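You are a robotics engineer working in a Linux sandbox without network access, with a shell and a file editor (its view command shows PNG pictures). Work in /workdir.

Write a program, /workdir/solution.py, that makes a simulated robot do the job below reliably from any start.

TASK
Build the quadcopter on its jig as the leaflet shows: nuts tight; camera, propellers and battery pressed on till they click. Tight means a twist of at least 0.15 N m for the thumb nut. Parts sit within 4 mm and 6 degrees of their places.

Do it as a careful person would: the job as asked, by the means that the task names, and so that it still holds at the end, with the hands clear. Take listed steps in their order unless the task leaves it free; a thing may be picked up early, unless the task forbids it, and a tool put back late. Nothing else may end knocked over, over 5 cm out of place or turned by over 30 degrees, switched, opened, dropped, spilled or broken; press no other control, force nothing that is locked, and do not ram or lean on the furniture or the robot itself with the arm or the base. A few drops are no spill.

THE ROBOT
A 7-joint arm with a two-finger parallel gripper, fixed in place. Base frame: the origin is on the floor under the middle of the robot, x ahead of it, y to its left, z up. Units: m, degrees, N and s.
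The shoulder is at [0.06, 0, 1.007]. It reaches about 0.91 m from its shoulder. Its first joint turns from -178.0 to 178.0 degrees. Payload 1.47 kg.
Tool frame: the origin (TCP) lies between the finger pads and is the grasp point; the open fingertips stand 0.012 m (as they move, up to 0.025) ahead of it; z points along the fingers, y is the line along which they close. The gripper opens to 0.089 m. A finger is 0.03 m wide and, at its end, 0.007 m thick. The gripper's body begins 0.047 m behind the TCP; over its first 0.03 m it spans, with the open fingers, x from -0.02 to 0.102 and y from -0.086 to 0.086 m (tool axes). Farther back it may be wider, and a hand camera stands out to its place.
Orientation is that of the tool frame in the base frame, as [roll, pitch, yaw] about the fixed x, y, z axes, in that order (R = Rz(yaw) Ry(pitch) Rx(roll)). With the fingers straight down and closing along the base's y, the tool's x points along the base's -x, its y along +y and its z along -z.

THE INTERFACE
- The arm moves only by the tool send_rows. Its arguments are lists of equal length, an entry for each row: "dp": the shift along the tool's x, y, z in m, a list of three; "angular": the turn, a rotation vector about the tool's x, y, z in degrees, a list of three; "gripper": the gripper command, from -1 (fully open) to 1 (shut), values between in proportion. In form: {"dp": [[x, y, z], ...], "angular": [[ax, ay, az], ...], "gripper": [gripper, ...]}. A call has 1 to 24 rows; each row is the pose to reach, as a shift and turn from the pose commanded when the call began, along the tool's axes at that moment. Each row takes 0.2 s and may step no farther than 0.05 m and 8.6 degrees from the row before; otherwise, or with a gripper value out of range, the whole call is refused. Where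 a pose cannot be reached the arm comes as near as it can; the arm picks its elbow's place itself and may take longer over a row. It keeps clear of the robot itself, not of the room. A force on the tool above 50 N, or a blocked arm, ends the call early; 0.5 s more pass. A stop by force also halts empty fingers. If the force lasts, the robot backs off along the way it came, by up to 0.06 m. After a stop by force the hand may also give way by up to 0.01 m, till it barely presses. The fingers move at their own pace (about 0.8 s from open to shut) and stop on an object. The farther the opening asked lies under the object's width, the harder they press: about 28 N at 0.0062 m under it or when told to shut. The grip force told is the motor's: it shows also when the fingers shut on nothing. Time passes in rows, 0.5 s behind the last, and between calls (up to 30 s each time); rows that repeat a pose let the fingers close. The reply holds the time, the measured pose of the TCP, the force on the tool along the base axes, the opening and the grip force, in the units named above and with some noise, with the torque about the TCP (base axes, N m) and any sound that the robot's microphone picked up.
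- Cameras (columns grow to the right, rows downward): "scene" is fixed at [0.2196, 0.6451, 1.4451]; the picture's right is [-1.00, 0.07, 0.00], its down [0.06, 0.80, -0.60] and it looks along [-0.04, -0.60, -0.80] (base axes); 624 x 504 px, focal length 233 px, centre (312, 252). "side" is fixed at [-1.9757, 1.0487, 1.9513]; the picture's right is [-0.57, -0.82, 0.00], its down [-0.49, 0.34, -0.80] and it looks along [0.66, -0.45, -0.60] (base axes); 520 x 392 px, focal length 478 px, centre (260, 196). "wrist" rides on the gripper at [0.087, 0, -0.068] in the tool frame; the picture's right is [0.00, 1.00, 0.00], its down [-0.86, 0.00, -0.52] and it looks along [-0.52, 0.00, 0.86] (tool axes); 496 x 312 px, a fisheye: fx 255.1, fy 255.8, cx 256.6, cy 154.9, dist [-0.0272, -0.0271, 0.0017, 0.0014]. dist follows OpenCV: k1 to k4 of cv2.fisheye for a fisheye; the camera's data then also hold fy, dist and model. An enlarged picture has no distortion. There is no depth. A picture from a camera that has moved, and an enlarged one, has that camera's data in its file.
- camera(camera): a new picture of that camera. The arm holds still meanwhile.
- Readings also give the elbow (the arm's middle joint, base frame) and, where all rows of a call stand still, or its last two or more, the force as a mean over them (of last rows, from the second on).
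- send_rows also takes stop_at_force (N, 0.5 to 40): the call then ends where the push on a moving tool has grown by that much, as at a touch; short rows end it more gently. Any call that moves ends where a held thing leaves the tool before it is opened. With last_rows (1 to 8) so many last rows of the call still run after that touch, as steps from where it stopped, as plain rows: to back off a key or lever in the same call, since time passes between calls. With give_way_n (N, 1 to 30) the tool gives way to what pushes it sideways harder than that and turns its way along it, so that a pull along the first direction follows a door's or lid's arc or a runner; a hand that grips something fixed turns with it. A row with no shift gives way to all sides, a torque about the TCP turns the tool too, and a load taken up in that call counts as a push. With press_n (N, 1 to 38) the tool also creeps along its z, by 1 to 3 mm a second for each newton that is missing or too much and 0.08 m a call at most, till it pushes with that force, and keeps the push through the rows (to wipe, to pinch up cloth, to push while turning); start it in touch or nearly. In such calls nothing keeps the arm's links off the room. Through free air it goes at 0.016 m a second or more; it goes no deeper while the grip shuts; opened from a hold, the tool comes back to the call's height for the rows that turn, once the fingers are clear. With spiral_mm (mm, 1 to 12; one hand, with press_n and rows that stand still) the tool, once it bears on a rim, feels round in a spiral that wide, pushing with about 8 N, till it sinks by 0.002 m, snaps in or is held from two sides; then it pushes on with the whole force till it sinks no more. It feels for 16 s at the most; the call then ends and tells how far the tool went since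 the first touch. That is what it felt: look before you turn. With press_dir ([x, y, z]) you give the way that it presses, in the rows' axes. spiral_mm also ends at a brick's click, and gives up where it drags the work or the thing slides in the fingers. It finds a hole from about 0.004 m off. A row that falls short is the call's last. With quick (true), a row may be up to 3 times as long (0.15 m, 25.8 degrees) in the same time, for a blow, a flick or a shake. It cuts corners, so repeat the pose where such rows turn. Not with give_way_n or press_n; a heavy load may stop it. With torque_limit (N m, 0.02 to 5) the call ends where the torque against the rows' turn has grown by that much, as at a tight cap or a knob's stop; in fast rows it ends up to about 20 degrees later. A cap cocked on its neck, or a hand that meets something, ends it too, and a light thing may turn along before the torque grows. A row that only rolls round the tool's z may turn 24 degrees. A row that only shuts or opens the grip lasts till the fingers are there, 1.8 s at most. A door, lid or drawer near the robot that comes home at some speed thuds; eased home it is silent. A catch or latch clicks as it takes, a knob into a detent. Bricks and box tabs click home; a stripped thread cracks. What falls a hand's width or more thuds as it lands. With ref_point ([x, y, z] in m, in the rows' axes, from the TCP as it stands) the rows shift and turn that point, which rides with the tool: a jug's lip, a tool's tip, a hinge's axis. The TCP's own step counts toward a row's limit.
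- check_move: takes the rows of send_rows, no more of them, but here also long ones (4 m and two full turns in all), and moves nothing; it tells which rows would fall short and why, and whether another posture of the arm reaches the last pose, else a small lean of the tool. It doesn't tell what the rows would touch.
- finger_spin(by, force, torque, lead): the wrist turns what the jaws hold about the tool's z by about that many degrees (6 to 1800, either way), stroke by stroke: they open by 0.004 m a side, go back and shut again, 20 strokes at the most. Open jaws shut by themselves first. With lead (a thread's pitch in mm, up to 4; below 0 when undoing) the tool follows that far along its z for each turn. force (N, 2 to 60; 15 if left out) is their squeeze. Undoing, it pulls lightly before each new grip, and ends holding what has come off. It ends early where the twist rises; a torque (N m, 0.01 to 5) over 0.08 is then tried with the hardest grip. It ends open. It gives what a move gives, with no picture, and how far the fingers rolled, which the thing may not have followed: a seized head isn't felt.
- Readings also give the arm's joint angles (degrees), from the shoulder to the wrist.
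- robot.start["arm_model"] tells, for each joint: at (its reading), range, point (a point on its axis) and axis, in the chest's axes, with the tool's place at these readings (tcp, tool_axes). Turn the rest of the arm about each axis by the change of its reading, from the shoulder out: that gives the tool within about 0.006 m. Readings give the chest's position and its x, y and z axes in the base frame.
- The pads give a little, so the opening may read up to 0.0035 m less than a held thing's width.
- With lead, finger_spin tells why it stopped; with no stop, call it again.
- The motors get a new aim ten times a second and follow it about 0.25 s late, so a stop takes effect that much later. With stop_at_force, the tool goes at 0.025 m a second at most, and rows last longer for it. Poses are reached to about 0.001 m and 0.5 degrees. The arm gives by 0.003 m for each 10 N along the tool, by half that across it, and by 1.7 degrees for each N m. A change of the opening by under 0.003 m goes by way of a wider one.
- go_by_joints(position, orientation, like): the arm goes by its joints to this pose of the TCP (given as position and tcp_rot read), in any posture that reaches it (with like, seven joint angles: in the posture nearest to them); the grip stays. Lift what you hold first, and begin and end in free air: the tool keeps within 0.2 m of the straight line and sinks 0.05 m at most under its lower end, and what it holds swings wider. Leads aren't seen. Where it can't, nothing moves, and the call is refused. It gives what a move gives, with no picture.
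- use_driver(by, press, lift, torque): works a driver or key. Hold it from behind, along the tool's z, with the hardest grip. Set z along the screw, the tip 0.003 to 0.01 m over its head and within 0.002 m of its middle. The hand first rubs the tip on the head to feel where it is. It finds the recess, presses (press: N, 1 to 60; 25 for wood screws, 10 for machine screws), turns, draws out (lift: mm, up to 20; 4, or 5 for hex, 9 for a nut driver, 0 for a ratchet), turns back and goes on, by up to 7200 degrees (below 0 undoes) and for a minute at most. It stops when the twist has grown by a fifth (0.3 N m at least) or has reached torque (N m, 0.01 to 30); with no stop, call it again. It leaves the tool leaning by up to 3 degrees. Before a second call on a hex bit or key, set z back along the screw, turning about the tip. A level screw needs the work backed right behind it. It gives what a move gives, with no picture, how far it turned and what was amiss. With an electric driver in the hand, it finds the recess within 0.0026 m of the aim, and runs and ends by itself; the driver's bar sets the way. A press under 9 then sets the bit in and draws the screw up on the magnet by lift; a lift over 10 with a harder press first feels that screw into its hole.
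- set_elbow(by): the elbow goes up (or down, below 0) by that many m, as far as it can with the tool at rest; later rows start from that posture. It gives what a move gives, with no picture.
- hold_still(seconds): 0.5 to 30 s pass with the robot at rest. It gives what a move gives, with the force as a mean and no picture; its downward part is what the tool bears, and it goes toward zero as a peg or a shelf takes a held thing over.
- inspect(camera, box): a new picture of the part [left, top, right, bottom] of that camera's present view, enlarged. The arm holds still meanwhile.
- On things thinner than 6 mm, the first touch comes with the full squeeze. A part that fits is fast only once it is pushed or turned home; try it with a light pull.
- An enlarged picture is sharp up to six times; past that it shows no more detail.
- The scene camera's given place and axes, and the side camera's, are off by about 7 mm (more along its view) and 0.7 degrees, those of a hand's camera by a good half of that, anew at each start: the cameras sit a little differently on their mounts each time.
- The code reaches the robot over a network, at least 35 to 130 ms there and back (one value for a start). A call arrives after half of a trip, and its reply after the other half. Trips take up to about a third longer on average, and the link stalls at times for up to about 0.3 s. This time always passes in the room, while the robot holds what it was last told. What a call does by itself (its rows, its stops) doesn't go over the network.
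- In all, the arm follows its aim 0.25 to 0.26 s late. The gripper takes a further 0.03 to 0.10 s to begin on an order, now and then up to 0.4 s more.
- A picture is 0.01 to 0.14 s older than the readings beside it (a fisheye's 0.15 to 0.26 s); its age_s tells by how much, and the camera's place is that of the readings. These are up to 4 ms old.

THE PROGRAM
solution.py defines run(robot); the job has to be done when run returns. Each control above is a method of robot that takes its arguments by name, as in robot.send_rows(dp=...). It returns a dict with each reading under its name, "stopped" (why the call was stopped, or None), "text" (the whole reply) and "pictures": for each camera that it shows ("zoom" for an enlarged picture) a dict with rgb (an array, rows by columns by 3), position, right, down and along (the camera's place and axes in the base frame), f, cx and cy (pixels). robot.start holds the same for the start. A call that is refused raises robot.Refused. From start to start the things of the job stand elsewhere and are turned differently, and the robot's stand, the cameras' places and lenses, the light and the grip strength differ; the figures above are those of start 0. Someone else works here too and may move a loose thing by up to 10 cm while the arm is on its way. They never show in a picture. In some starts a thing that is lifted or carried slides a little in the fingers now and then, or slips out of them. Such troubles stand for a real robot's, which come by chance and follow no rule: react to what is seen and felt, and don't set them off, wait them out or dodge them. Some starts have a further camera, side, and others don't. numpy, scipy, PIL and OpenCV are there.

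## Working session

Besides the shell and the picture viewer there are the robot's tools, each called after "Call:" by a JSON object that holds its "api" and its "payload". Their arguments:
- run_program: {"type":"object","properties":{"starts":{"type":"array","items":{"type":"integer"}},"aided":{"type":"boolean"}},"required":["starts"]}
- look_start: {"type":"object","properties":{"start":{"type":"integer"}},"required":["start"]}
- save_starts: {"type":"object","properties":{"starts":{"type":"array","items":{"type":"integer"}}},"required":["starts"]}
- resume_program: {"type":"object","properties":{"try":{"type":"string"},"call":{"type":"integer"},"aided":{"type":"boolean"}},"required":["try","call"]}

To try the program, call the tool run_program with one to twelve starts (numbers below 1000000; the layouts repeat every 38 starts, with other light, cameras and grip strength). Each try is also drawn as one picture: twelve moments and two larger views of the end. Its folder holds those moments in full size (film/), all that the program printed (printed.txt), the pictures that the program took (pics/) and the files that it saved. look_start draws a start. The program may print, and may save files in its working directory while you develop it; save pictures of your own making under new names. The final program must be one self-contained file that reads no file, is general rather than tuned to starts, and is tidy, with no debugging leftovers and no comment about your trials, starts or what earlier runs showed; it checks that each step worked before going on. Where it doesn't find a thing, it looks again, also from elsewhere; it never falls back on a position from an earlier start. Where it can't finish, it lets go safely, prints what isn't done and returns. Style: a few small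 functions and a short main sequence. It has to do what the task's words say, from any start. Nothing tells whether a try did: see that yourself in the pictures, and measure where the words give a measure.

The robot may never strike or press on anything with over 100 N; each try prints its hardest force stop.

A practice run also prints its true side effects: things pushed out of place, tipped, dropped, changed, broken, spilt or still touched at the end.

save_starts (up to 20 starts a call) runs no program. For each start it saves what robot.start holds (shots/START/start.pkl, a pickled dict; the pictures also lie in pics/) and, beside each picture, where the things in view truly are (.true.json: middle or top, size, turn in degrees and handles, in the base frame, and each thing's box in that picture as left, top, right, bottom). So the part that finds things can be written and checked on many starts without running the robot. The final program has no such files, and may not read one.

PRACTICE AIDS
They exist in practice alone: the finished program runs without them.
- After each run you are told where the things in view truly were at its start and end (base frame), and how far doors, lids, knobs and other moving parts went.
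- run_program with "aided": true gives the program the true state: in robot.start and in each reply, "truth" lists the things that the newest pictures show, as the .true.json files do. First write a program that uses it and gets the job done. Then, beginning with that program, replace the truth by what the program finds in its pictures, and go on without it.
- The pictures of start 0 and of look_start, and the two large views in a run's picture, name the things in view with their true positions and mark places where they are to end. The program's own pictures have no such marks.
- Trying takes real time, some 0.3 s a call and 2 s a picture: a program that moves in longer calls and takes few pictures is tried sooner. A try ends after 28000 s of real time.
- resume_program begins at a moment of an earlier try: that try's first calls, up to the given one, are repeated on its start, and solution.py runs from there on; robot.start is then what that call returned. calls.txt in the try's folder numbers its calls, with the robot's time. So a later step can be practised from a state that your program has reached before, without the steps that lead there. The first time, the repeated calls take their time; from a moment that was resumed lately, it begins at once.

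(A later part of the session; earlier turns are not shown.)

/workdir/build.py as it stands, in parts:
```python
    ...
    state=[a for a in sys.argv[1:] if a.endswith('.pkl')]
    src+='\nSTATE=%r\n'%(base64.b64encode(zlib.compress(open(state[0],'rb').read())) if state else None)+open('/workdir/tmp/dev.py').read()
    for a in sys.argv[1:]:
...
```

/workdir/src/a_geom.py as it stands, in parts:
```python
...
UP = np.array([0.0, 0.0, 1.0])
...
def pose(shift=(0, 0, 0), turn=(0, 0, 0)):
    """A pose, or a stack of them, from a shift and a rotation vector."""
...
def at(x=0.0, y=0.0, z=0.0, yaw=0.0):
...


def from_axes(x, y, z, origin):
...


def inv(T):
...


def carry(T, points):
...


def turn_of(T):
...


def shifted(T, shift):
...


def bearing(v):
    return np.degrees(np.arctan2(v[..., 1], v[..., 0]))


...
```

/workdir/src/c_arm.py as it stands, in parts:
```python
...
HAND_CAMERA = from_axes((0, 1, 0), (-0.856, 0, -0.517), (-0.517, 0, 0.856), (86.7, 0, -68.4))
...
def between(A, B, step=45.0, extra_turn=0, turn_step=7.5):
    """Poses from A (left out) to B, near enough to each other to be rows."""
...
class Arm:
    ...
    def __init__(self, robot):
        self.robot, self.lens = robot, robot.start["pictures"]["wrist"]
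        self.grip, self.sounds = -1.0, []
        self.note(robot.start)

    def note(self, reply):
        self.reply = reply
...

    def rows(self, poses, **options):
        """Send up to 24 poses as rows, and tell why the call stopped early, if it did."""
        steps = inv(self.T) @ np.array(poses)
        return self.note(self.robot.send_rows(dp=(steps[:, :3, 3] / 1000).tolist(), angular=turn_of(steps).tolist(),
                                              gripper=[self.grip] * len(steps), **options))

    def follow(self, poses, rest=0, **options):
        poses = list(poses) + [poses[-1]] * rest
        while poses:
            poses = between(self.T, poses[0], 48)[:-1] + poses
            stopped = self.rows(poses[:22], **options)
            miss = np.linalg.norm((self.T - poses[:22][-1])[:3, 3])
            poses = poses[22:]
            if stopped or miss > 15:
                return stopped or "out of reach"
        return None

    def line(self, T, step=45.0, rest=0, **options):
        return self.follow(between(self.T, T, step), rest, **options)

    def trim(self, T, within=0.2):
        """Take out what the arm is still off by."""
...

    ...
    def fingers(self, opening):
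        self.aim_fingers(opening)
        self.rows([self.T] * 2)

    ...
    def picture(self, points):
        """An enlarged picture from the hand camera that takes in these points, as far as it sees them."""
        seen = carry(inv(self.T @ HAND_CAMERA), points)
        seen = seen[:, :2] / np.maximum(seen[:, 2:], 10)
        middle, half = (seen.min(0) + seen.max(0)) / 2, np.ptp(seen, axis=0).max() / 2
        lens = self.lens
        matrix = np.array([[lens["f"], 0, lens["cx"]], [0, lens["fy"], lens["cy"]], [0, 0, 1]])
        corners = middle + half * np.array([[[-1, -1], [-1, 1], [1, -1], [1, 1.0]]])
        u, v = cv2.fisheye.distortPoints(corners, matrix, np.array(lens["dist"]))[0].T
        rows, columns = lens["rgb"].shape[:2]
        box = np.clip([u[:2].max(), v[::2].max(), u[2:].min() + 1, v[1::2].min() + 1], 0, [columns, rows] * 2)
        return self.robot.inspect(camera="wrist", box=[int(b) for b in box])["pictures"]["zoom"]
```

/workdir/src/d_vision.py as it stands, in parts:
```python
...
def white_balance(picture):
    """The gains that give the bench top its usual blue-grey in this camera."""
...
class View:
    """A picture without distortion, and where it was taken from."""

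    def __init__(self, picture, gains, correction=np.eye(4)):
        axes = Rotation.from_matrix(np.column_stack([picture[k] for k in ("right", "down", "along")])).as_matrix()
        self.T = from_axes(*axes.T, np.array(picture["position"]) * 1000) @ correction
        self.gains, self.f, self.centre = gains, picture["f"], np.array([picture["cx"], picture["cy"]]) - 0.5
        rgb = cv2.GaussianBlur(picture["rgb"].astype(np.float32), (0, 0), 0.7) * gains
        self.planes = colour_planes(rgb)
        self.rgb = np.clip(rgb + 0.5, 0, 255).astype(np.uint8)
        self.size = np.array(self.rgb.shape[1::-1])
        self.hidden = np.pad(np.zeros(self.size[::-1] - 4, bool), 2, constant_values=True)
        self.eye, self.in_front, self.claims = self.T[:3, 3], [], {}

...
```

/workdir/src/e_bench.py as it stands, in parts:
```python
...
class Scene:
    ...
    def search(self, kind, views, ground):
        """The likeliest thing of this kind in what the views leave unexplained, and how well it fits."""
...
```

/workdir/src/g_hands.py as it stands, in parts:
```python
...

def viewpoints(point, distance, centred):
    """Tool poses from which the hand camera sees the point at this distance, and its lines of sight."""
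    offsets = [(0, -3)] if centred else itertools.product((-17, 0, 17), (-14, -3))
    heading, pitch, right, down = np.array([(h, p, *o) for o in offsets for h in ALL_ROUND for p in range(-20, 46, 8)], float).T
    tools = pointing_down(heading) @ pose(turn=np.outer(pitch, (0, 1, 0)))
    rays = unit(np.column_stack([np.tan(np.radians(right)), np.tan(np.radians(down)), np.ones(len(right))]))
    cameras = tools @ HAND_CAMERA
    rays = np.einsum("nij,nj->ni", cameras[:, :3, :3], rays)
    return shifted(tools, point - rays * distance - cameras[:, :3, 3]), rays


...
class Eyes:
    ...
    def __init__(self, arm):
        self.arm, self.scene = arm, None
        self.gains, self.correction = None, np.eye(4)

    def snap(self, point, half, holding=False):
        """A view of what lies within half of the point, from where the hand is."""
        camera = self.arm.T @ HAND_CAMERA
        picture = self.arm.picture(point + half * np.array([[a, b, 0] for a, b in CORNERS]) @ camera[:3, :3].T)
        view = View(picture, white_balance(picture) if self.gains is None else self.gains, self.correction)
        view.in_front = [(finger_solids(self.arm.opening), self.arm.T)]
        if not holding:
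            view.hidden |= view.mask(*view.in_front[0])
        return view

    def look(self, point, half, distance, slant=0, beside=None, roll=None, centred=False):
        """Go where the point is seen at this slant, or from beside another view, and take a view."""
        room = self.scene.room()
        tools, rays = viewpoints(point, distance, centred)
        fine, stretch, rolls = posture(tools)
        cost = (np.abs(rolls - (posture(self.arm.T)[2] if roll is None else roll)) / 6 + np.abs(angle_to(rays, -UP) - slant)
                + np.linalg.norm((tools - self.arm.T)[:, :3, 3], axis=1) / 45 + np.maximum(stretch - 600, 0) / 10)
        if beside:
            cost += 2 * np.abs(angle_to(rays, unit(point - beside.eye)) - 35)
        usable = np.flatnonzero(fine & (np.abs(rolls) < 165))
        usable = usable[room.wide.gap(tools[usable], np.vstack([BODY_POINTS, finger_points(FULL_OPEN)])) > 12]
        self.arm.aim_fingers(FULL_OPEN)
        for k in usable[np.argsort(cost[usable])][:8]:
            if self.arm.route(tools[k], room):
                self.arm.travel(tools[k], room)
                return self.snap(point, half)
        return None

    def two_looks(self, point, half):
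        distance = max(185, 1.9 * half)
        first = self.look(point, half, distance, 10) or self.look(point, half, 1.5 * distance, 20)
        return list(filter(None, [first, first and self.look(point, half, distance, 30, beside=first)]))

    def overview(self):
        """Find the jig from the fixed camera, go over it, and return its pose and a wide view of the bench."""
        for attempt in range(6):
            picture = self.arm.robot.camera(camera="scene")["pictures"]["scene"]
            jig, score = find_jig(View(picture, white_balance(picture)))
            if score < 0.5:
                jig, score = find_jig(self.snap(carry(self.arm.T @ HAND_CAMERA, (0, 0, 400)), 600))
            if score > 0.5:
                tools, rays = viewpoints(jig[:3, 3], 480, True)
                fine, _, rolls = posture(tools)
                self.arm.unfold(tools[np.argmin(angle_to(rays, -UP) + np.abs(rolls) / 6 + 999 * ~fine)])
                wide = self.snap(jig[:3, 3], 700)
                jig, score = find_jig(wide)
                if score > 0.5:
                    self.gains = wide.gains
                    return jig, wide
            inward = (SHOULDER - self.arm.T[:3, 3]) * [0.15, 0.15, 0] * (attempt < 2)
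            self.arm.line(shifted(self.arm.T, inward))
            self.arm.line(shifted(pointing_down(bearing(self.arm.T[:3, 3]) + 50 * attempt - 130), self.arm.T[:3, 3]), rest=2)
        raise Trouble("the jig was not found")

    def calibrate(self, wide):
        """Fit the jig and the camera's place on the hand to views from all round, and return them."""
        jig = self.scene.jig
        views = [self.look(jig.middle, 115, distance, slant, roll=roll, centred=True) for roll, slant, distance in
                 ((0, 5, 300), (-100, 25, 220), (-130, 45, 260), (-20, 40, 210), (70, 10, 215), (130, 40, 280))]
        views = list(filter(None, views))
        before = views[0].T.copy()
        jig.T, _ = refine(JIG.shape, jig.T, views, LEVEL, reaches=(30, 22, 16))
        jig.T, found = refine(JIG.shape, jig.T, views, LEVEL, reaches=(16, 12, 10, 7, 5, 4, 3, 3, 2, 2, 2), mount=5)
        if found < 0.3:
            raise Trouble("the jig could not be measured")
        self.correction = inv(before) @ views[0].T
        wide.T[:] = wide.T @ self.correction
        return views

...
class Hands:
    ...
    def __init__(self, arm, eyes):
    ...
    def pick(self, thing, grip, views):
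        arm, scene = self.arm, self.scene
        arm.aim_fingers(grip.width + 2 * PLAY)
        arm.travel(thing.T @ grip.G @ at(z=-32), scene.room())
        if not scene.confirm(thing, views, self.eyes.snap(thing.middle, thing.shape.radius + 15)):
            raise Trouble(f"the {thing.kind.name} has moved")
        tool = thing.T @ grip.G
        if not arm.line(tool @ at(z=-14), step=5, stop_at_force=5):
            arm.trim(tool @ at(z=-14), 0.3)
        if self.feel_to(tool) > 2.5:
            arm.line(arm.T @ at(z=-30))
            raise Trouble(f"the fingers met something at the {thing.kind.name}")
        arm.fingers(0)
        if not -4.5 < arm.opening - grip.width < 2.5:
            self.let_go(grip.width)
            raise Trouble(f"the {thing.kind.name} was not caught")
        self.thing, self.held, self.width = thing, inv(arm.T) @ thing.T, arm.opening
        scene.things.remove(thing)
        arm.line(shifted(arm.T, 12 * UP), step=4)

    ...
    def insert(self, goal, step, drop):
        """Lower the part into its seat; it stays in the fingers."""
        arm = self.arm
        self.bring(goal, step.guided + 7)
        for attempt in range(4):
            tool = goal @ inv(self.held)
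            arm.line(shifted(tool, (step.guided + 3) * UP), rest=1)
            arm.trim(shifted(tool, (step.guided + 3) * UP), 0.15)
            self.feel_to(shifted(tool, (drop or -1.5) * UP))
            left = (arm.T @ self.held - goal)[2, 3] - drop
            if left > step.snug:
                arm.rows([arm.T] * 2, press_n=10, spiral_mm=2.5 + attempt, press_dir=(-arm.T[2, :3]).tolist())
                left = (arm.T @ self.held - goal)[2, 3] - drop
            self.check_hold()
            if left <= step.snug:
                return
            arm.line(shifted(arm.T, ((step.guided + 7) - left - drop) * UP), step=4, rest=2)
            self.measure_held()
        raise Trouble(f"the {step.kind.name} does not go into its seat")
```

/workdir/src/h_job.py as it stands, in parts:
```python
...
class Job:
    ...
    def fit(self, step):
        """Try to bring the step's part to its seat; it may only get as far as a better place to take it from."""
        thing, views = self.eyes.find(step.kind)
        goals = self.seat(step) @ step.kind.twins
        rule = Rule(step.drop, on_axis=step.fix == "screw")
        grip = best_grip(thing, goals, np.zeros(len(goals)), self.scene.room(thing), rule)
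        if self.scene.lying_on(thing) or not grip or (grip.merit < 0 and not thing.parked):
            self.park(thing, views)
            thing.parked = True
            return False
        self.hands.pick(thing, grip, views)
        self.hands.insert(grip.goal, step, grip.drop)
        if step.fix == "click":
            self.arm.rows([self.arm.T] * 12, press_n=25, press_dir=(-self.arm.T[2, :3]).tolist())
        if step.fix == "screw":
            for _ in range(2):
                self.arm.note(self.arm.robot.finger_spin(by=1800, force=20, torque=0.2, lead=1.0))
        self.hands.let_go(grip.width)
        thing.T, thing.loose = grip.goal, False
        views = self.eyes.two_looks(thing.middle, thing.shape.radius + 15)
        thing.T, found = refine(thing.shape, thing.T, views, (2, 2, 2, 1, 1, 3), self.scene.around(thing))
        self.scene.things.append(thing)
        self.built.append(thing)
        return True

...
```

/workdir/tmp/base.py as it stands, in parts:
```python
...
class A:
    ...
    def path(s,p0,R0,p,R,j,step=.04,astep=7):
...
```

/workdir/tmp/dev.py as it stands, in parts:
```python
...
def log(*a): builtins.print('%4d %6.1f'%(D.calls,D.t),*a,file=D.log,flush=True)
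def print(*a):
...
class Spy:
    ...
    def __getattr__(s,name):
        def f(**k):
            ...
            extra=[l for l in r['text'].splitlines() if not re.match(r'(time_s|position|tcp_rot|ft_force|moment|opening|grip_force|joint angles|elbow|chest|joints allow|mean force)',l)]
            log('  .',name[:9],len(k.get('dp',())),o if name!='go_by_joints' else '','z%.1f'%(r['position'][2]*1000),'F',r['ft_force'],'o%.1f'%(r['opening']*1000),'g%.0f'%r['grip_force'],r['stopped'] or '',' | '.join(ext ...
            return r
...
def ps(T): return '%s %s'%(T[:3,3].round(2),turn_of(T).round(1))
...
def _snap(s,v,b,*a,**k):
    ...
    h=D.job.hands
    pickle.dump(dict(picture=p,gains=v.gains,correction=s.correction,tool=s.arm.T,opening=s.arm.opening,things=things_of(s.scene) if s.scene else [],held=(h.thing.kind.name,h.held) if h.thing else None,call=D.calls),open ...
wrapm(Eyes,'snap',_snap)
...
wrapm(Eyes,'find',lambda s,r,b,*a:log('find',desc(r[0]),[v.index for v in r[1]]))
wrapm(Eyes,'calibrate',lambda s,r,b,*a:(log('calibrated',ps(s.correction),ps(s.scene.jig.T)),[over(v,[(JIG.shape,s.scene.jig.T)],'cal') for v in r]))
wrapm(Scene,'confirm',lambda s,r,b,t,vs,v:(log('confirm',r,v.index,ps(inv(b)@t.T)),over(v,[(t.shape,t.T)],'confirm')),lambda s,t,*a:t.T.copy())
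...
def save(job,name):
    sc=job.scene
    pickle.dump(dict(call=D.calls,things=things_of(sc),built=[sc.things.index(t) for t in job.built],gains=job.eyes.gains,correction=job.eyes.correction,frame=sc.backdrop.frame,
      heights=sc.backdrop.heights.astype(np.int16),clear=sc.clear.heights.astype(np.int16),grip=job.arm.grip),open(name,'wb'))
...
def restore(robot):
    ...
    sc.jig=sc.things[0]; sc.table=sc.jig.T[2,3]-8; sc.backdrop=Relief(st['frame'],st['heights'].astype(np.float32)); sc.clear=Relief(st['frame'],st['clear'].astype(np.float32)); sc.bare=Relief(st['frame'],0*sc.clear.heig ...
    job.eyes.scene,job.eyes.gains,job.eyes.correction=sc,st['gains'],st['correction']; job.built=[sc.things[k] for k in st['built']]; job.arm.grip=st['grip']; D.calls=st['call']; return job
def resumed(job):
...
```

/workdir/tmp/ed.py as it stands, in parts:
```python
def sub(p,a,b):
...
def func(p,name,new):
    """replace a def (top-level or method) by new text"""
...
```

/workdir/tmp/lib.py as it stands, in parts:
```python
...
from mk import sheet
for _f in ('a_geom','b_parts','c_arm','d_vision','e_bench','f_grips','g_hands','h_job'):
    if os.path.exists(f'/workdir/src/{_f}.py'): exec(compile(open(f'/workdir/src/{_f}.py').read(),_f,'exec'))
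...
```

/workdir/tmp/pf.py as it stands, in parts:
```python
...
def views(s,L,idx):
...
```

```bash
cd /workdir; grep -E 'STEP|TRIM|DOWN' runs/011_start2/out.txt | sed -n '16,70p' | cut -c1-160; tail -22 runs/011_start2/out.txt | grep -v DOWN | cut -c1-200
```

```text
  45   61.8 STEP 1 -0.2 [ 0.03 -0.14 -0.  ] [-0.   0.  -0.1] abs [ 0.2   1.97 -0.49] [-0.1  0.  -0.4]
  46   62.8 STEP 1 -0.2 [-0.46 -0.77 -0.  ] [-0.  0. -0.] abs [-0.26  1.2  -0.49] [-0.1  0.  -0.4]
  47   63.8 STEP 1 -0.5 [ 0.  0. -0.] [-0.  0. -0.] abs [-0.26  1.2  -0.49] [-0.1  0.  -0.4]
  48   64.7 STEP 1 -0.5 [ 0.64 -0.49 -0.1 ] [-0.  0. -0.] abs [ 0.37  0.7  -0.59] [-0.1  0.  -0.4]
  49   65.7 STEP 1 -1 [-0.65 -0.9  -0.  ] [-0.  0. -0.] abs [-0.28 -0.19 -0.59] [-0.1  0.  -0.4]
  50   66.7 STEP 2 0.2 [-0.6  -0.81 -0.  ] [0.  0.1 0. ] abs [-0.88 -1.   -0.59] [-0.1  0.1 -0.4]
  51   67.6 STEP 2 0.2 [-0.09  0.05 -0.  ] [-0.  -0.1 -0. ] abs [-0.97 -0.94 -0.59] [-0.1  0.  -0.4]
  52   68.6 STEP 2 0.5 [0.7  0.98 1.  ] [ 0.  -0.   0.1] abs [-0.26  0.03  0.41] [-0.1  0.  -0.3]
  53   69.5 STEP 2 0.5 [ 0.98 -0.7   0.9 ] [-0.   0.  -0.1] abs [ 0.71 -0.67  1.31] [-0.1  0.  -0.4]
  54   70.5 STEP 2 1 [ 0.  -0.   0.9] [-0.  0. -0.] abs [ 0.71 -0.67  2.21] [-0.1  0.  -0.4]
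  55   71.5 STEP 2 -0.2 [-0.83  0.96  0.  ] [ 0.  -0.   0.1] abs [-0.11  0.29  2.21] [-0.1  0.  -0.3]
  56   72.5 STEP 2 -0.2 [ 0.05 -0.5  -0.7 ] [-0.   0.  -0.1] abs [-0.06 -0.21  1.51] [-0.1  0.  -0.4]
  57   73.4 STEP 2 -0.5 [-0.09  0.05  0.1 ] [-0.  0. -0.] abs [-0.14 -0.16  1.61] [-0.1  0.  -0.4]
  58   74.4 STEP 2 -0.5 [ 0.32  0.16 -1.4 ] [-0.  0. -0.] abs [ 0.18 -0.    0.21] [-0.1  0.  -0.4]
  59   75.3 STEP 2 -1 [-0.14 -0.03 -0.9 ] [-0.  0. -0.] abs [ 0.05 -0.04 -0.69] [-0.1  0.  -0.4]
  60   76.3 TRIM [0.1  0.05 0.31] [-0.1 -0.   0.1]
  61   77.3 TRIM [0.23 0.08 0.21] [-0.1 -0.   0.1]
  62   78.2 TRIM [-0.57 -1.06 -0.69] [-0.1 -0.   0.1]
  63   79.2 TRIM [0.46 1.23 0.11] [ 0.3  0.1 -0.2]
  64   80.2 TRIM [-0.25  0.26  0.11] [ 0.4  0.1 -0.2]
  65   81.3 TRIM [-0.13  0.07  0.01] [-0.3 -0.   0.3]
  66   82.2 TRIM [-0.16 -0.38  0.01] [ 0.1 -0.3 -0.2]
  67   83.2 TRIM [ 0.08 -0.17  0.01] [-0.3 -0.   0.3]
 105  117.6 DOWN [0.22 0.44 1.31] [ 0.2 -0.3  0. ]
 106  118.5 DOWN [ 0.06 -0.98  3.31] [-0.2  0.1  0. ]
 107  119.5 DOWN [-0.18  0.56  6.21] [-0.2 -0.   0. ]
 108  120.5 DOWN [-0.19 -0.24  7.91] [0.5 0.1 0.1]
 109  121.5 DOWN [ 0.13  0.5  11.11] [-0.2 -0.   0. ]
 110  122.4 DOWN [-0.78 -0.24 12.01] [-0.2 -0.   0.1]
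 111  123.4 DOWN [ 1.43 -0.05 14.11] [ 0.2  0.1 -0.3]
 112  124.3 DOWN [-1.31  0.43 16.31] [0.2 0.1 0.2]
 113  125.3 DOWN [ 0.2  -0.94 18.11] [-0.1 -0.3 -0.4]
 114  126.3 DOWN [ 0.42  0.79 20.01] [0.2 0.1 0.2]
 115  127.2 DOWN [-0.37 -0.14 21.41] [-0.5 -0.   0.1]
 116  128.2 DOWN [ 0.41 -0.02 23.31] [0.2 0.1 0.2]
 117  129.2 DOWN [ 0.8  -0.14 26.31] [ 0.3  0.1 -0.3]
 114  126.3   . send_rows 2 {} z851.9 F [1.1, 0.3, -0.1] o88.5 g0  
 115  127.2   . send_rows 2 {} z850.5 F [0.1, 0.2, -0.4] o88.5 g0  
 116  128.2   . send_rows 2 {} z848.6 F [-0.2, 0.0, -0.9] o88.5 g0  
 117  129.2   . send_rows 2 {} z845.6 F [-0.3, -0.2, 0.1] o88.5 g0  
 117  129.2 time_s: 129.2
position: [0.4598, 0.3244, 0.8456]
tcp_rot: [-179.7, -0.1, 59.3]
ft_force: [-0.3, -0.2, 0.1]
moment: [-0.05, 0.0, 0.01]
opening: 0.0885
grip_force: 0.0
joint angles: [28.5, 17.5, 11.1, 116.2, -4.2, 46.8, -17.4]
elbow: [0.1761, 0.0713, 1.2687]
joints allow a turn about the tool's z of: [200.0, -190.0]
chest position: [-0.0002, -0.0, 1.0071]
chest axes: [[1.0, 0.0, 0.0], [0.0, 1.0, 0.0], [0.0, 0.0, 1.0]]
 117  129.2 END real 104 cpu 4
```

```bash
cd /workdir; python - <<'E'
import re,numpy as np
np.set_printoptions(precision=2,suppress=True)
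h=np.radians(59.0)
for l in open('runs/011_start2/out.txt'):
    if re.search('STEP|TRIM|DOWN',l):
        v=[np.array(x.split(),float) for x in re.findall(r'\[([^\]]*)\]',l)]
        p,r=v[-2],v[-1]
        b=np.array([p[0]*np.cos(h)+p[1]*np.sin(h),p[0]*np.sin(h)-p[1]*np.cos(h),-p[2]])
        print(l[12:24].strip(),b,r)
E
ls runs/011_start2 | head -30; head -50 runs/011_start2/calls.txt | tail -25 | cut -c1-250
```

```text
STEP 0 0.2 [ [0.19 0.36 0.79] [-0.1  0.  -0.4]
STEP 0 0.2 [ [0.19 0.46 0.79] [-0.1  0.  -0.4]
STEP 0 0.5 [ [0.19 0.36 0.79] [-0.1  0.  -0.4]
STEP 0 0.5 [ [-0.01  1.25  0.69] [-0.1  0.  -0.4]
STEP 0 1 [ 1 [0.7  2.56 0.79] [-0.1  0.  -0.4]
STEP 0 -0.2 [0.59 2.46 0.89] [-0.1  0.  -0.4]
STEP 0 -0.2 [0.69 2.45 0.89] [-0.1  0.  -0.4]
STEP 0 -0.5 [0.59 2.46 0.79] [-0.1  0.  -0.4]
STEP 0 -0.5 [0.69 2.45 0.89] [-0.1  0.  -0.4]
STEP 0 -1 [- [-0.4   1.15  0.69] [-0.1  0.  -0.4]
STEP 1 0.2 [ [-0.2   1.16 -0.21] [-0.1  0.  -0.4]
STEP 1 0.2 [ [-0.1   0.16 -0.21] [-0.1  0.  -0.3]
STEP 1 0.5 [ [-0.1   0.16 -0.21] [-0.1  0.  -0.4]
STEP 1 0.5 [ [0.89 0.26 0.69] [-0.1  0.  -0.3]
STEP 1 1 [-0 [ 1.9  -0.94  0.49] [-0.1  0.  -0.3]
STEP 1 -0.2 [ 1.79 -0.84  0.49] [-0.1  0.  -0.4]
STEP 1 -0.2 [ 0.89 -0.84  0.49] [-0.1  0.  -0.4]
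STEP 1 -0.5 [ 0.89 -0.84  0.49] [-0.1  0.  -0.4]
STEP 1 -0.5 [ 0.79 -0.04  0.59] [-0.1  0.  -0.4]
STEP 1 -1 [- [-0.31 -0.14  0.59] [-0.1  0.  -0.4]
STEP 2 0.2 [ [-1.31 -0.24  0.59] [-0.1  0.1 -0.4]
STEP 2 0.2 [ [-1.31 -0.35  0.59] [-0.1  0.  -0.4]
STEP 2 0.5 [ [-0.11 -0.24 -0.41] [-0.1  0.  -0.3]
STEP 2 0.5 [ [-0.21  0.95 -1.31] [-0.1  0.  -0.4]
STEP 2 1 [ 0 [-0.21  0.95 -2.21] [-0.1  0.  -0.4]
STEP 2 -0.2 [ 0.19 -0.24 -2.21] [-0.1  0.  -0.3]
STEP 2 -0.2 [-0.21  0.06 -1.51] [-0.1  0.  -0.4]
STEP 2 -0.5 [-0.21 -0.04 -1.61] [-0.1  0.  -0.4]
STEP 2 -0.5 [ 0.09  0.15 -0.21] [-0.1  0.  -0.4]
STEP 2 -1 [- [-0.01  0.06  0.69] [-0.1  0.  -0.4]
TRIM [0.1  0 [ 0.09  0.06 -0.31] [-0.1 -0.   0.1]
TRIM [0.23 0 [ 0.19  0.16 -0.21] [-0.1 -0.   0.1]
TRIM [-0.57 [-1.2   0.06  0.69] [-0.1 -0.   0.1]
TRIM [0.46 1 [ 1.29 -0.24 -0.11] [ 0.3  0.1 -0.2]
TRIM [-0.25 [ 0.09 -0.35 -0.11] [ 0.4  0.1 -0.2]
TRIM [-0.13 [-0.01 -0.15 -0.01] [-0.3 -0.   0.3]
TRIM [-0.16 [-0.41  0.06 -0.01] [ 0.1 -0.3 -0.2]
TRIM [ 0.08 [-0.1   0.16 -0.01] [-0.3 -0.   0.3]
DOWN [0.22 0 [ 0.49 -0.04 -1.31] [ 0.2 -0.3  0. ]
DOWN [ 0.06 [-0.81  0.56 -3.31] [-0.2  0.1  0. ]
DOWN [-0.18 [ 0.39 -0.44 -6.21] [-0.2 -0.   0. ]
DOWN [-0.19 [-0.3  -0.04 -7.91] [0.5 0.1 0.1]
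DOWN [ 0.13 [  0.5   -0.15 -11.11] [-0.2 -0.   0. ]
DOWN [-0.78 [ -0.61  -0.54 -12.01] [-0.2 -0.   0.1]
DOWN [ 1.43 [  0.69   1.25 -14.11] [ 0.2  0.1 -0.3]
DOWN [-1.31 [ -0.31  -1.34 -16.31] [0.2 0.1 0.2]
DOWN [ 0.2 [ -0.7    0.66 -18.11] [-0.1 -0.3 -0.4]
DOWN [ 0.42 [  0.89  -0.05 -20.01] [0.2 0.1 0.2]
DOWN [-0.37 [ -0.31  -0.25 -21.41] [-0.5 -0.   0.1]
DOWN [ 0.41 [  0.19   0.36 -23.31] [0.2 0.1 0.2]
DOWN [ 0.8 [  0.29   0.76 -26.31] [ 0.3  0.1 -0.3]
calls.txt
film
film.png
out.txt
p002.pkl
p003.pkl
p004.pkl
p005.pkl
p006.pkl
p007.pkl
p008.pkl
p009.pkl
p010.pkl
p011.pkl
p012.pkl
p013.pkl
p014.pkl
p015.pkl
p016.pkl
p017.pkl
p018.pkl
p019.pkl
p020.pkl
p021.pkl
p022.pkl
p023.pkl
p024.pkl
pics
printed.txt
solution.py
26 43.2 s inspect
27 44.3 s send_rows
28 45.3 s send_rows
29 46.2 s send_rows
30 47.2 s send_rows
31 48.2 s send_rows
32 49.1 s send_rows
33 50.1 s send_rows
34 51.1 s send_rows
35 52.0 s send_rows
36 53.0 s send_rows
37 54.0 s send_rows
38 54.9 s send_rows
39 55.9 s send_rows
40 56.8 s send_rows
41 57.8 s send_rows
42 58.8 s send_rows
43 59.7 s send_rows
44 60.7 s send_rows
45 61.8 s send_rows
46 62.8 s send_rows
47 63.8 s send_rows
48 64.7 s send_rows
49 65.7 s send_rows
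50 66.7 s send_rows
```

```bash
cd /workdir; cat > tmp/e1.py <<'E'
import sys; sys.path.insert(0,'/workdir/tmp')
from ed import *
sub('c_arm','''        self.grip, self.sounds = -1.0, []
        self.note(robot.start)
''','''        self.grip, self.sounds = -1.0, []
        self.note(robot.start)
        self.mount = inv(self.T) @ camera_pose(self.lens)
''')
func('c_arm','note','''
    def note(self, reply, aim=None):
        """Take in a reply. Readings scatter about the commanded pose, so that is followed by a running average."""
        self.reply = reply
        self.T = pose(np.array(reply["position"]) * 1000,
                      Rotation.from_euler("xyz", reply["tcp_rot"], degrees=True).as_rotvec(degrees=True))
        self.opening, self.force = reply["opening"] * 1000, np.array(reply["ft_force"])
        self.sounds += [line for line in reply["text"].splitlines() if "sound" in line or "heard" in line]
        if aim is None or reply["stopped"] or distance(aim, self.T) > 2.5 or angle_between(aim, self.T) > 1.5:
            self.aim, self.doubt = self.T, 1.0
        elif aim is not self.aim:
            doubt = self.doubt + 0.08 + (distance(aim, self.aim) / 150) ** 2
            self.doubt, off = doubt / (1 + doubt), inv(aim) @ self.T
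            self.aim = aim @ pose(self.doubt * off[:3, 3], min(self.doubt, 0.5) * turn_of(off))
        return reply["stopped"]
''')
func('c_arm','rows','''
    def rows(self, poses, **options):
        """Send up to 24 poses as rows, and tell why the call stopped early, if it did."""
        steps = inv(self.aim) @ np.array(poses)
        reply = self.robot.send_rows(dp=(steps[:, :3, 3] / 1000).round(6).tolist(), angular=turn_of(steps).round(4).tolist(),
                                     gripper=[self.grip] * len(steps), **options)
        return self.note(reply, None if "press_n" in options or "give_way_n" in options else poses[-1])

    def hold(self, count=2, **options):
        return self.rows([self.aim] * count, **options)
''')
sub('c_arm','between(self.T, poses[0], 48)','between(self.aim, poses[0], 48)')
sub('c_arm','miss = np.linalg.norm((self.T - poses[:22][-1])[:3, 3])','miss = distance(self.T, poses[:22][-1])')
sub('c_arm','return self.follow(between(self.T, T, step), rest, **options)','return self.follow(between(self.aim, T, step), rest, **options)')
func('c_arm','trim','''
    def creep(self, T, stages=3, **options):
        """Go to a near pose in several calls, each of which takes out some of what the arm is off by."""
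        for left in range(stages, 0, -1):
            stopped = self.line(shifted(T, (self.aim - T)[:3, 3] * (left - 1) / left), step=4, **options)
            if stopped:
                return stopped
        return None
''')
sub('c_arm','self.rows([self.T] * 2)','self.hold()')
sub('c_arm','seen = carry(inv(self.T @ HAND_CAMERA), points)','seen = carry(inv(self.T @ self.mount), points)')
sub('a_geom','''def bearing(v):''','''def distance(A, B):
    return np.linalg.norm((A - B)[..., :3, 3], axis=-1)


def angle_between(A, B):
    return np.linalg.norm(turn_of(inv(A) @ B), axis=-1)


def camera_pose(picture):
    axes = Rotation.from_matrix(np.column_stack([picture[k] for k in ("right", "down", "along")])).as_matrix()
    return from_axes(*axes.T, np.array(picture["position"]) * 1000)


def bearing(v):''')
sub('d_vision','''    def __init__(self, picture, gains, correction=np.eye(4)):
        axes = Rotation.from_matrix(np.column_stack([picture[k] for k in ("right", "down", "along")])).as_matrix()
        self.T = from_axes(*axes.T, np.array(picture["position"]) * 1000) @ correction
        self.gains, self.f, self.centre = gains,''','''    def __init__(self, picture, T, gains):
        self.T, self.gains, self.f, self.centre = T, gains,''')
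sub('g_hands','''        self.arm, self.scene = arm, None
        self.gains, self.correction = None, np.eye(4)
''','''        self.arm, self.scene, self.gains = arm, None, None
''')
sub('g_hands','camera = self.arm.T @ HAND_CAMERA\n','camera = self.arm.T @ self.arm.mount\n')
sub('g_hands','View(picture, white_balance(picture) if self.gains is None else self.gains, self.correction)','View(picture, camera, white_balance(picture) if self.gains is None else self.gains)')
sub('g_hands','View(picture, white_balance(picture))','View(picture, camera_pose(picture), white_balance(picture))')
sub('g_hands','''        views = [self.look(jig.middle, 115, distance, slant, roll=roll, centred=True) for roll, slant, distance in
                 ((0, 5, 300), (-100, 25, 220), (-130, 45, 260), (-20, 40, 210), (70, 10, 215), (130, 40, 280))]
''','''        views = [self.look(jig.middle, 115, far, slant, roll=roll, centred=True) for roll, slant, far in
                 ((0, 5, 300), (-70, 42, 200), (-140, 12, 190), (-140, 48, 250), (-60, 5, 180), (0, 48, 210),
                  (60, 5, 180), (140, 48, 250), (140, 12, 190), (70, 42, 200))]
''')
sub('g_hands','''        self.correction = inv(before) @ views[0].T
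        wide.T[:] = wide.T @ self.correction
''','''        correction = inv(before) @ views[0].T
        self.arm.mount, wide.T[:] = self.arm.mount @ correction, wide.T @ correction
''')
s=open('/workdir/src/g_hands.py').read()
s=s.replace('def viewpoints(point, distance, centred)','def viewpoints(point, far, centred)').replace('rays * distance -','rays * far -').replace('half, distance, slant=0','half, far, slant=0').replace('viewpoints(point, distance, centred)','viewpoints(point, far, centred)').replace('distance = max(185','far = max(185').replace('half, distance, 10','half, far, 10').replace('1.5 * distance','1.5 * far').replace('half, distance, 30','half, far, 30').replace('at this distance','from this far')
open('/workdir/src/g_hands.py','w').write(s)
sub('g_hands','''        if not arm.line(tool @ at(z=-14), step=5, stop_at_force=5):
            arm.trim(tool @ at(z=-14), 0.3)
''','''        arm.creep(tool @ at(z=-14), 2, stop_at_force=5)
''')
sub('g_hands','''            arm.line(shifted(tool, (step.guided + 3) * UP), rest=1)
            arm.trim(shifted(tool, (step.guided + 3) * UP), 0.15)
''','''            arm.line(shifted(tool, (step.guided + 7) * UP), rest=1)
            arm.creep(shifted(tool, (step.guided + 2) * UP))
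''')
sub('g_hands','arm.rows([arm.T] * 2, press_n=10','arm.hold(press_n=10')
sub('h_job','self.arm.rows([self.arm.T] * 12, press_n=25','self.arm.hold(12, press_n=25')
D='/workdir/tmp/dev.py'
sub(D,'correction=s.correction,tool','T=v.T,mount=s.arm.mount,tool')
sub(D,"log('calibrated',ps(s.correction)","log('calibrated',ps(inv(HAND_CAMERA)@s.arm.mount)")
sub(D,'correction=job.eyes.correction,','mount=job.arm.mount,')
sub(D,"job.eyes.correction=sc,st['gains'],st['correction']","job.arm.mount=sc,st['gains'],st['mount']")
sub(D,"'F',r['ft_force'],","'F',r['ft_force'],'M',r['moment'],")
E
python tmp/e1.py && python build.py
```

```text
1691 lines
```

Call:
{"api": "run_program", "payload": {"starts": [4,0,1,3], "aided": true}}

```text
start 4: the program ran to its end; ended at 137 s after 70 calls; force stops 0; side effects: none; picture: runs/013_start4/film.png
truly, at the start (base frame, m): bottom plate middle [0.603, -0.261, 0.769], turned 4.0 degrees; red motor arm middle [0.275, 0.172, 0.758], turned 96.0 degrees; yellow motor arm middle [0.46, -0.033, 0.763], turned -83.0 degrees; yellow motor arm middle [0.452, 0.196, 0.761], turned -47.0 degrees; red motor arm middle [0.565, 0.059, 0.76], turned -83.0 degrees; spacer sleeve middle [0.538, -0.328, 0.758], turned -173.0 degrees; spacer sleeve middle [0.272, -0.099, 0.752], turned 112.0 degrees; clamp plate middle [0.598, -0.414, 0.76], turned 101.0 degrees; speed controller board middle [0.402, -0.312, 0.756], turned -91.0 degrees; flight controller board middle [0.395, -0.384, 0.756], turned -91.0 degrees; top plate middle [0.521, -0.481, 0.759], turned -91.0 degrees; red propeller middle [0.315, -0.16, 0.744], turned -101.0 degrees; yellow propeller middle [0.692, 0.177, 0.744], turned 67.0 degrees; yellow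 propeller middle [0.42, -0.217, 0.752], turned -43.0 degrees; red propeller middle [0.524, 0.203, 0.75], turned -85.0 degrees; thumb nut middle [0.419, -0.521, 0.752], turned -109.0 degrees
truly, at the end (base frame, m): bottom plate middle [0.603, -0.261, 0.769], turned 4.0 degrees; red motor arm middle [0.275, 0.172, 0.758], turned 96.0 degrees; yellow motor arm middle [0.46, -0.033, 0.763], turned -83.0 degrees; yellow motor arm middle [0.452, 0.196, 0.761], turned -47.0 degrees; red motor arm middle [0.565, 0.059, 0.76], turned -83.0 degrees; spacer sleeve middle [0.538, -0.328, 0.758], turned -173.0 degrees; spacer sleeve middle [0.272, -0.099, 0.752], turned 112.0 degrees; clamp plate middle [0.598, -0.414, 0.76], turned 101.0 degrees; speed controller board middle [0.402, -0.312, 0.756], turned -91.0 degrees; flight controller board middle [0.395, -0.384, 0.756], turned -91.0 degrees; top plate middle [0.521, -0.481, 0.759], turned -91.0 degrees; red propeller middle [0.315, -0.16, 0.744], turned -101.0 degrees; yellow propeller middle [0.692, 0.177, 0.744], turned 67.0 degrees; yellow propeller middle [0.42, -0.217, 0.752], turned -43.0 degrees; red propeller middle [0.524, 0.203, 0.75], turned -85.0 degrees; thumb nut middle [0.357, -0.459, 0.752], turned -109.0 degrees
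50 the fingers cannot get at the yellow propeller
54 the fingers cannot get at the yellow propeller
58 the fingers cannot get at the yellow propeller
62 the fingers cannot get at the yellow propeller
66 the fingers cannot get at the yellow propeller
70 the fingers cannot get at the yellow propeller
606, in print
    if D.n>D.limit: raise KeyboardInterrupt
                    ^^^^^^^^^^^^^^^^^^^^^^^
KeyboardInterrupt

start 0: the program ran to its end; ended at 1329 s after 904 calls; force stops 0; side effects: none; picture: runs/013_start0/film.png
truly, at the start (base frame, m): bottom plate middle [0.621, 0.249, 0.779], turned -45.0 degrees; red motor arm middle [0.331, 0.684, 0.758], turned -147.0 degrees; yellow motor arm middle [0.399, 0.577, 0.757], turned 122.0 degrees; yellow motor arm middle [0.073, 0.479, 0.764], turned 81.0 degrees; red motor arm middle [0.282, 0.272, 0.756], turned -110.0 degrees; spacer sleeve middle [0.447, 0.225, 0.76], turned 67.0 degrees; spacer sleeve middle [0.766, 0.074, 0.752], turned -107.0 degrees; clamp plate middle [0.682, 0.188, 0.766], turned -45.0 degrees; speed controller board middle [0.534, 0.165, 0.756], turned -45.0 degrees; flight controller board middle [0.581, 0.11, 0.756], turned -45.0 degrees; top plate middle [0.738, 0.132, 0.759], turned -45.0 degrees; red propeller middle [0.321, 0.235, 0.746], turned -10.0 degrees; yellow propeller middle [0.412, 0.635, 0.746], turned -125.0 degrees; yellow propeller middle [0.261, 0.579, 0.75], turned -46.0 degrees; red propeller middle [0.072, 0.448, 0.744], turned 142.0 degrees; thumb nut middle [0.403, 0.34, 0.754], turned 148.0 degrees
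truly, at the end (base frame, m): bottom plate middle [0.455, 0.321, 0.782], turned -45.0 degrees; red motor arm middle [0.525, 0.325, 0.776], turned -5.0 degrees; yellow motor arm middle [0.459, 0.391, 0.776], turned 95.0 degrees; yellow motor arm middle [0.073, 0.479, 0.764], turned 81.0 degrees; red motor arm middle [0.4, 0.333, 0.776], turned 174.0 degrees; spacer sleeve middle [0.427, 0.165, 0.752], turned -70.0 degrees; clamp plate middle [0.682, 0.188, 0.766], turned -45.0 degrees; speed controller board middle [0.534, 0.165, 0.756], turned -45.0 degrees; flight controller board middle [0.581, 0.11, 0.756], turned -45.0 degrees; top plate middle [0.738, 0.132, 0.759], turned -45.0 degrees; red propeller middle [0.321, 0.236, 0.744], turned -9.0 degrees; yellow propeller middle [0.413, 0.634, 0.744], turned -126.0 degrees; yellow propeller middle [0.261, 0.579, 0.75], turned -46.0 degrees; red propeller middle [0.072, 0.448, 0.744], turned 142.0 degrees; thumb nut middle [0.403, 0.34, 0.754], turned 148.0 degrees; nose camera middle [0.787, 0.27, 0.75], turned -144.0 degrees
314 no yellow motor arm was found
454 no yellow motor arm was found
592 no yellow motor arm was found
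732 no yellow motor arm was found
872 no yellow motor arm was found
904 the fingers cannot get at the yellow motor arm
606, in print
    if D.n>D.limit: raise KeyboardInterrupt
                    ^^^^^^^^^^^^^^^^^^^^^^^
KeyboardInterrupt

start 1: the program ran to its end; ended at 202 s after 103 calls; force stops 0; side effects: none; picture: runs/013_start1/film.png
truly, at the start (base frame, m): bottom plate middle [0.613, 0.29, 0.779], turned -46.0 degrees; red motor arm middle [0.355, 0.476, 0.762], turned 114.0 degrees; yellow motor arm middle [0.374, 0.57, 0.761], turned -60.0 degrees; yellow motor arm middle [0.249, 0.384, 0.752], turned -9.0 degrees; red motor arm middle [0.326, 0.672, 0.759], turned 23.0 degrees; spacer sleeve middle [0.363, 0.257, 0.752], turned 117.0 degrees; spacer sleeve middle [0.285, 0.309, 0.752], turned -104.0 degrees; clamp plate middle [0.532, 0.421, 0.755], turned 40.0 degrees; speed controller board middle [0.525, 0.207, 0.756], turned -46.0 degrees; flight controller board middle [0.571, 0.151, 0.756], turned -46.0 degrees; top plate middle [0.729, 0.171, 0.759], turned -46.0 degrees; red propeller middle [0.121, 0.635, 0.746], turned 141.0 degrees; yellow propeller middle [0.464, 0.45, 0.753], turned 140.0 degrees; yellow propeller middle [0.399, 0.452, 0.752], turned -38.0 degrees; red propeller middle [0.002, 0.506, 0.744], turned 136.0 degrees; thumb nut middle [0.351, 0.362, 0.754], turned -102.0 degrees
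truly, at the end (base frame, m): bottom plate middle [0.613, 0.29, 0.779], turned -46.0 degrees; red motor arm middle [0.355, 0.476, 0.762], turned 114.0 degrees; yellow motor arm middle [0.374, 0.57, 0.761], turned -60.0 degrees; yellow motor arm middle [0.249, 0.384, 0.752], turned -9.0 degrees; red motor arm middle [0.326, 0.672, 0.759], turned 23.0 degrees; spacer sleeve middle [0.285, 0.309, 0.752], turned -104.0 degrees; clamp plate middle [0.532, 0.421, 0.755], turned 40.0 degrees; speed controller board middle [0.525, 0.207, 0.756], turned -46.0 degrees; flight controller board middle [0.571, 0.151, 0.756], turned -46.0 degrees; top plate middle [0.729, 0.171, 0.759], turned -46.0 degrees; red propeller middle [0.121, 0.635, 0.746], turned 141.0 degrees; yellow propeller middle [0.464, 0.45, 0.753], turned 140.0 degrees; yellow propeller middle [0.399, 0.452, 0.752], turned -38.0 degrees; red propeller middle [0.002, 0.506, 0.744], turned 136.0 degrees; thumb nut middle [0.351, 0.362, 0.754], turned -102.0 degrees; thumb nut middle [0.326, 0.233, 0.746], turned -169.0 degrees
49 the fingers cannot get at the yellow motor arm
79 the fingers cannot get at the yellow motor arm
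83 the fingers cannot get at the yellow motor arm
95 the fingers cannot get at the yellow motor arm
99 the fingers cannot get at the yellow motor arm
103 the fingers cannot get at the yellow motor arm
606, in print
    if D.n>D.limit: raise KeyboardInterrupt
                    ^^^^^^^^^^^^^^^^^^^^^^^
KeyboardInterrupt

start 3: the program ran to its end; ended at 1366 s after 969 calls; force stops 0; side effects: none; picture: runs/013_start3/film.png
truly, at the start (base frame, m): bottom plate middle [0.534, 0.281, 0.776], turned 147.0 degrees; red motor arm middle [0.189, 0.249, 0.755], turned 149.0 degrees; yellow motor arm middle [0.3, 0.455, 0.766], turned -164.0 degrees; yellow motor arm middle [0.233, 0.689, 0.758], turned 169.0 degrees; red motor arm middle [0.184, 0.484, 0.761], turned -120.0 degrees; spacer sleeve middle [0.578, 0.059, 0.758], turned -6.0 degrees; spacer sleeve middle [0.598, 0.197, 0.758], turned -82.0 degrees; clamp plate middle [0.709, 0.247, 0.751], turned 47.0 degrees; speed controller board middle [0.464, 0.165, 0.756], turned -45.0 degrees; flight controller board middle [0.51, 0.11, 0.756], turned -45.0 degrees; top plate middle [0.668, 0.132, 0.759], turned -45.0 degrees; red propeller middle [0.478, 0.453, 0.744], turned 143.0 degrees; yellow propeller middle [0.227, 0.665, 0.748], turned -36.0 degrees; yellow propeller middle [0.102, 0.593, 0.75], turned -105.0 degrees; red propeller middle [0.274, 0.43, 0.751], turned -66.0 degrees; thumb nut middle [0.342, 0.144, 0.746], turned 39.0 degrees
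truly, at the end (base frame, m): bottom plate middle [0.384, 0.321, 0.782], turned -45.0 degrees; red motor arm middle [0.329, 0.332, 0.776], turned 175.0 degrees; yellow motor arm middle [0.3, 0.455, 0.766], turned -165.0 degrees; yellow motor arm middle [0.389, 0.391, 0.776], turned 94.0 degrees; red motor arm middle [0.454, 0.326, 0.776], turned -5.0 degrees; spacer sleeve middle [0.578, 0.059, 0.758], turned -6.0 degrees; spacer sleeve middle [0.598, 0.197, 0.758], turned -82.0 degrees; clamp plate middle [0.709, 0.247, 0.751], turned 47.0 degrees; speed controller board middle [0.464, 0.165, 0.756], turned -45.0 degrees; flight controller board middle [0.51, 0.11, 0.756], turned -45.0 degrees; top plate middle [0.668, 0.132, 0.759], turned -45.0 degrees; red propeller middle [0.478, 0.453, 0.744], turned 143.0 degrees; yellow propeller middle [0.227, 0.661, 0.744], turned -42.0 degrees; yellow propeller middle [0.102, 0.593, 0.75], turned -105.0 degrees; red propeller middle [0.274, 0.43, 0.751], turned -67.0 degrees; thumb nut middle [0.342, 0.144, 0.746], turned 39.0 degrees
166 the red motor arm has moved
351 no yellow motor arm was found
507 no yellow motor arm was found
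661 no yellow motor arm was found
815 no yellow motor arm was found
969 no yellow motor arm was found
606, in print
    if D.n>D.limit: raise KeyboardInterrupt
                    ^^^^^^^^^^^^^^^^^^^^^^^
KeyboardInterrupt
```

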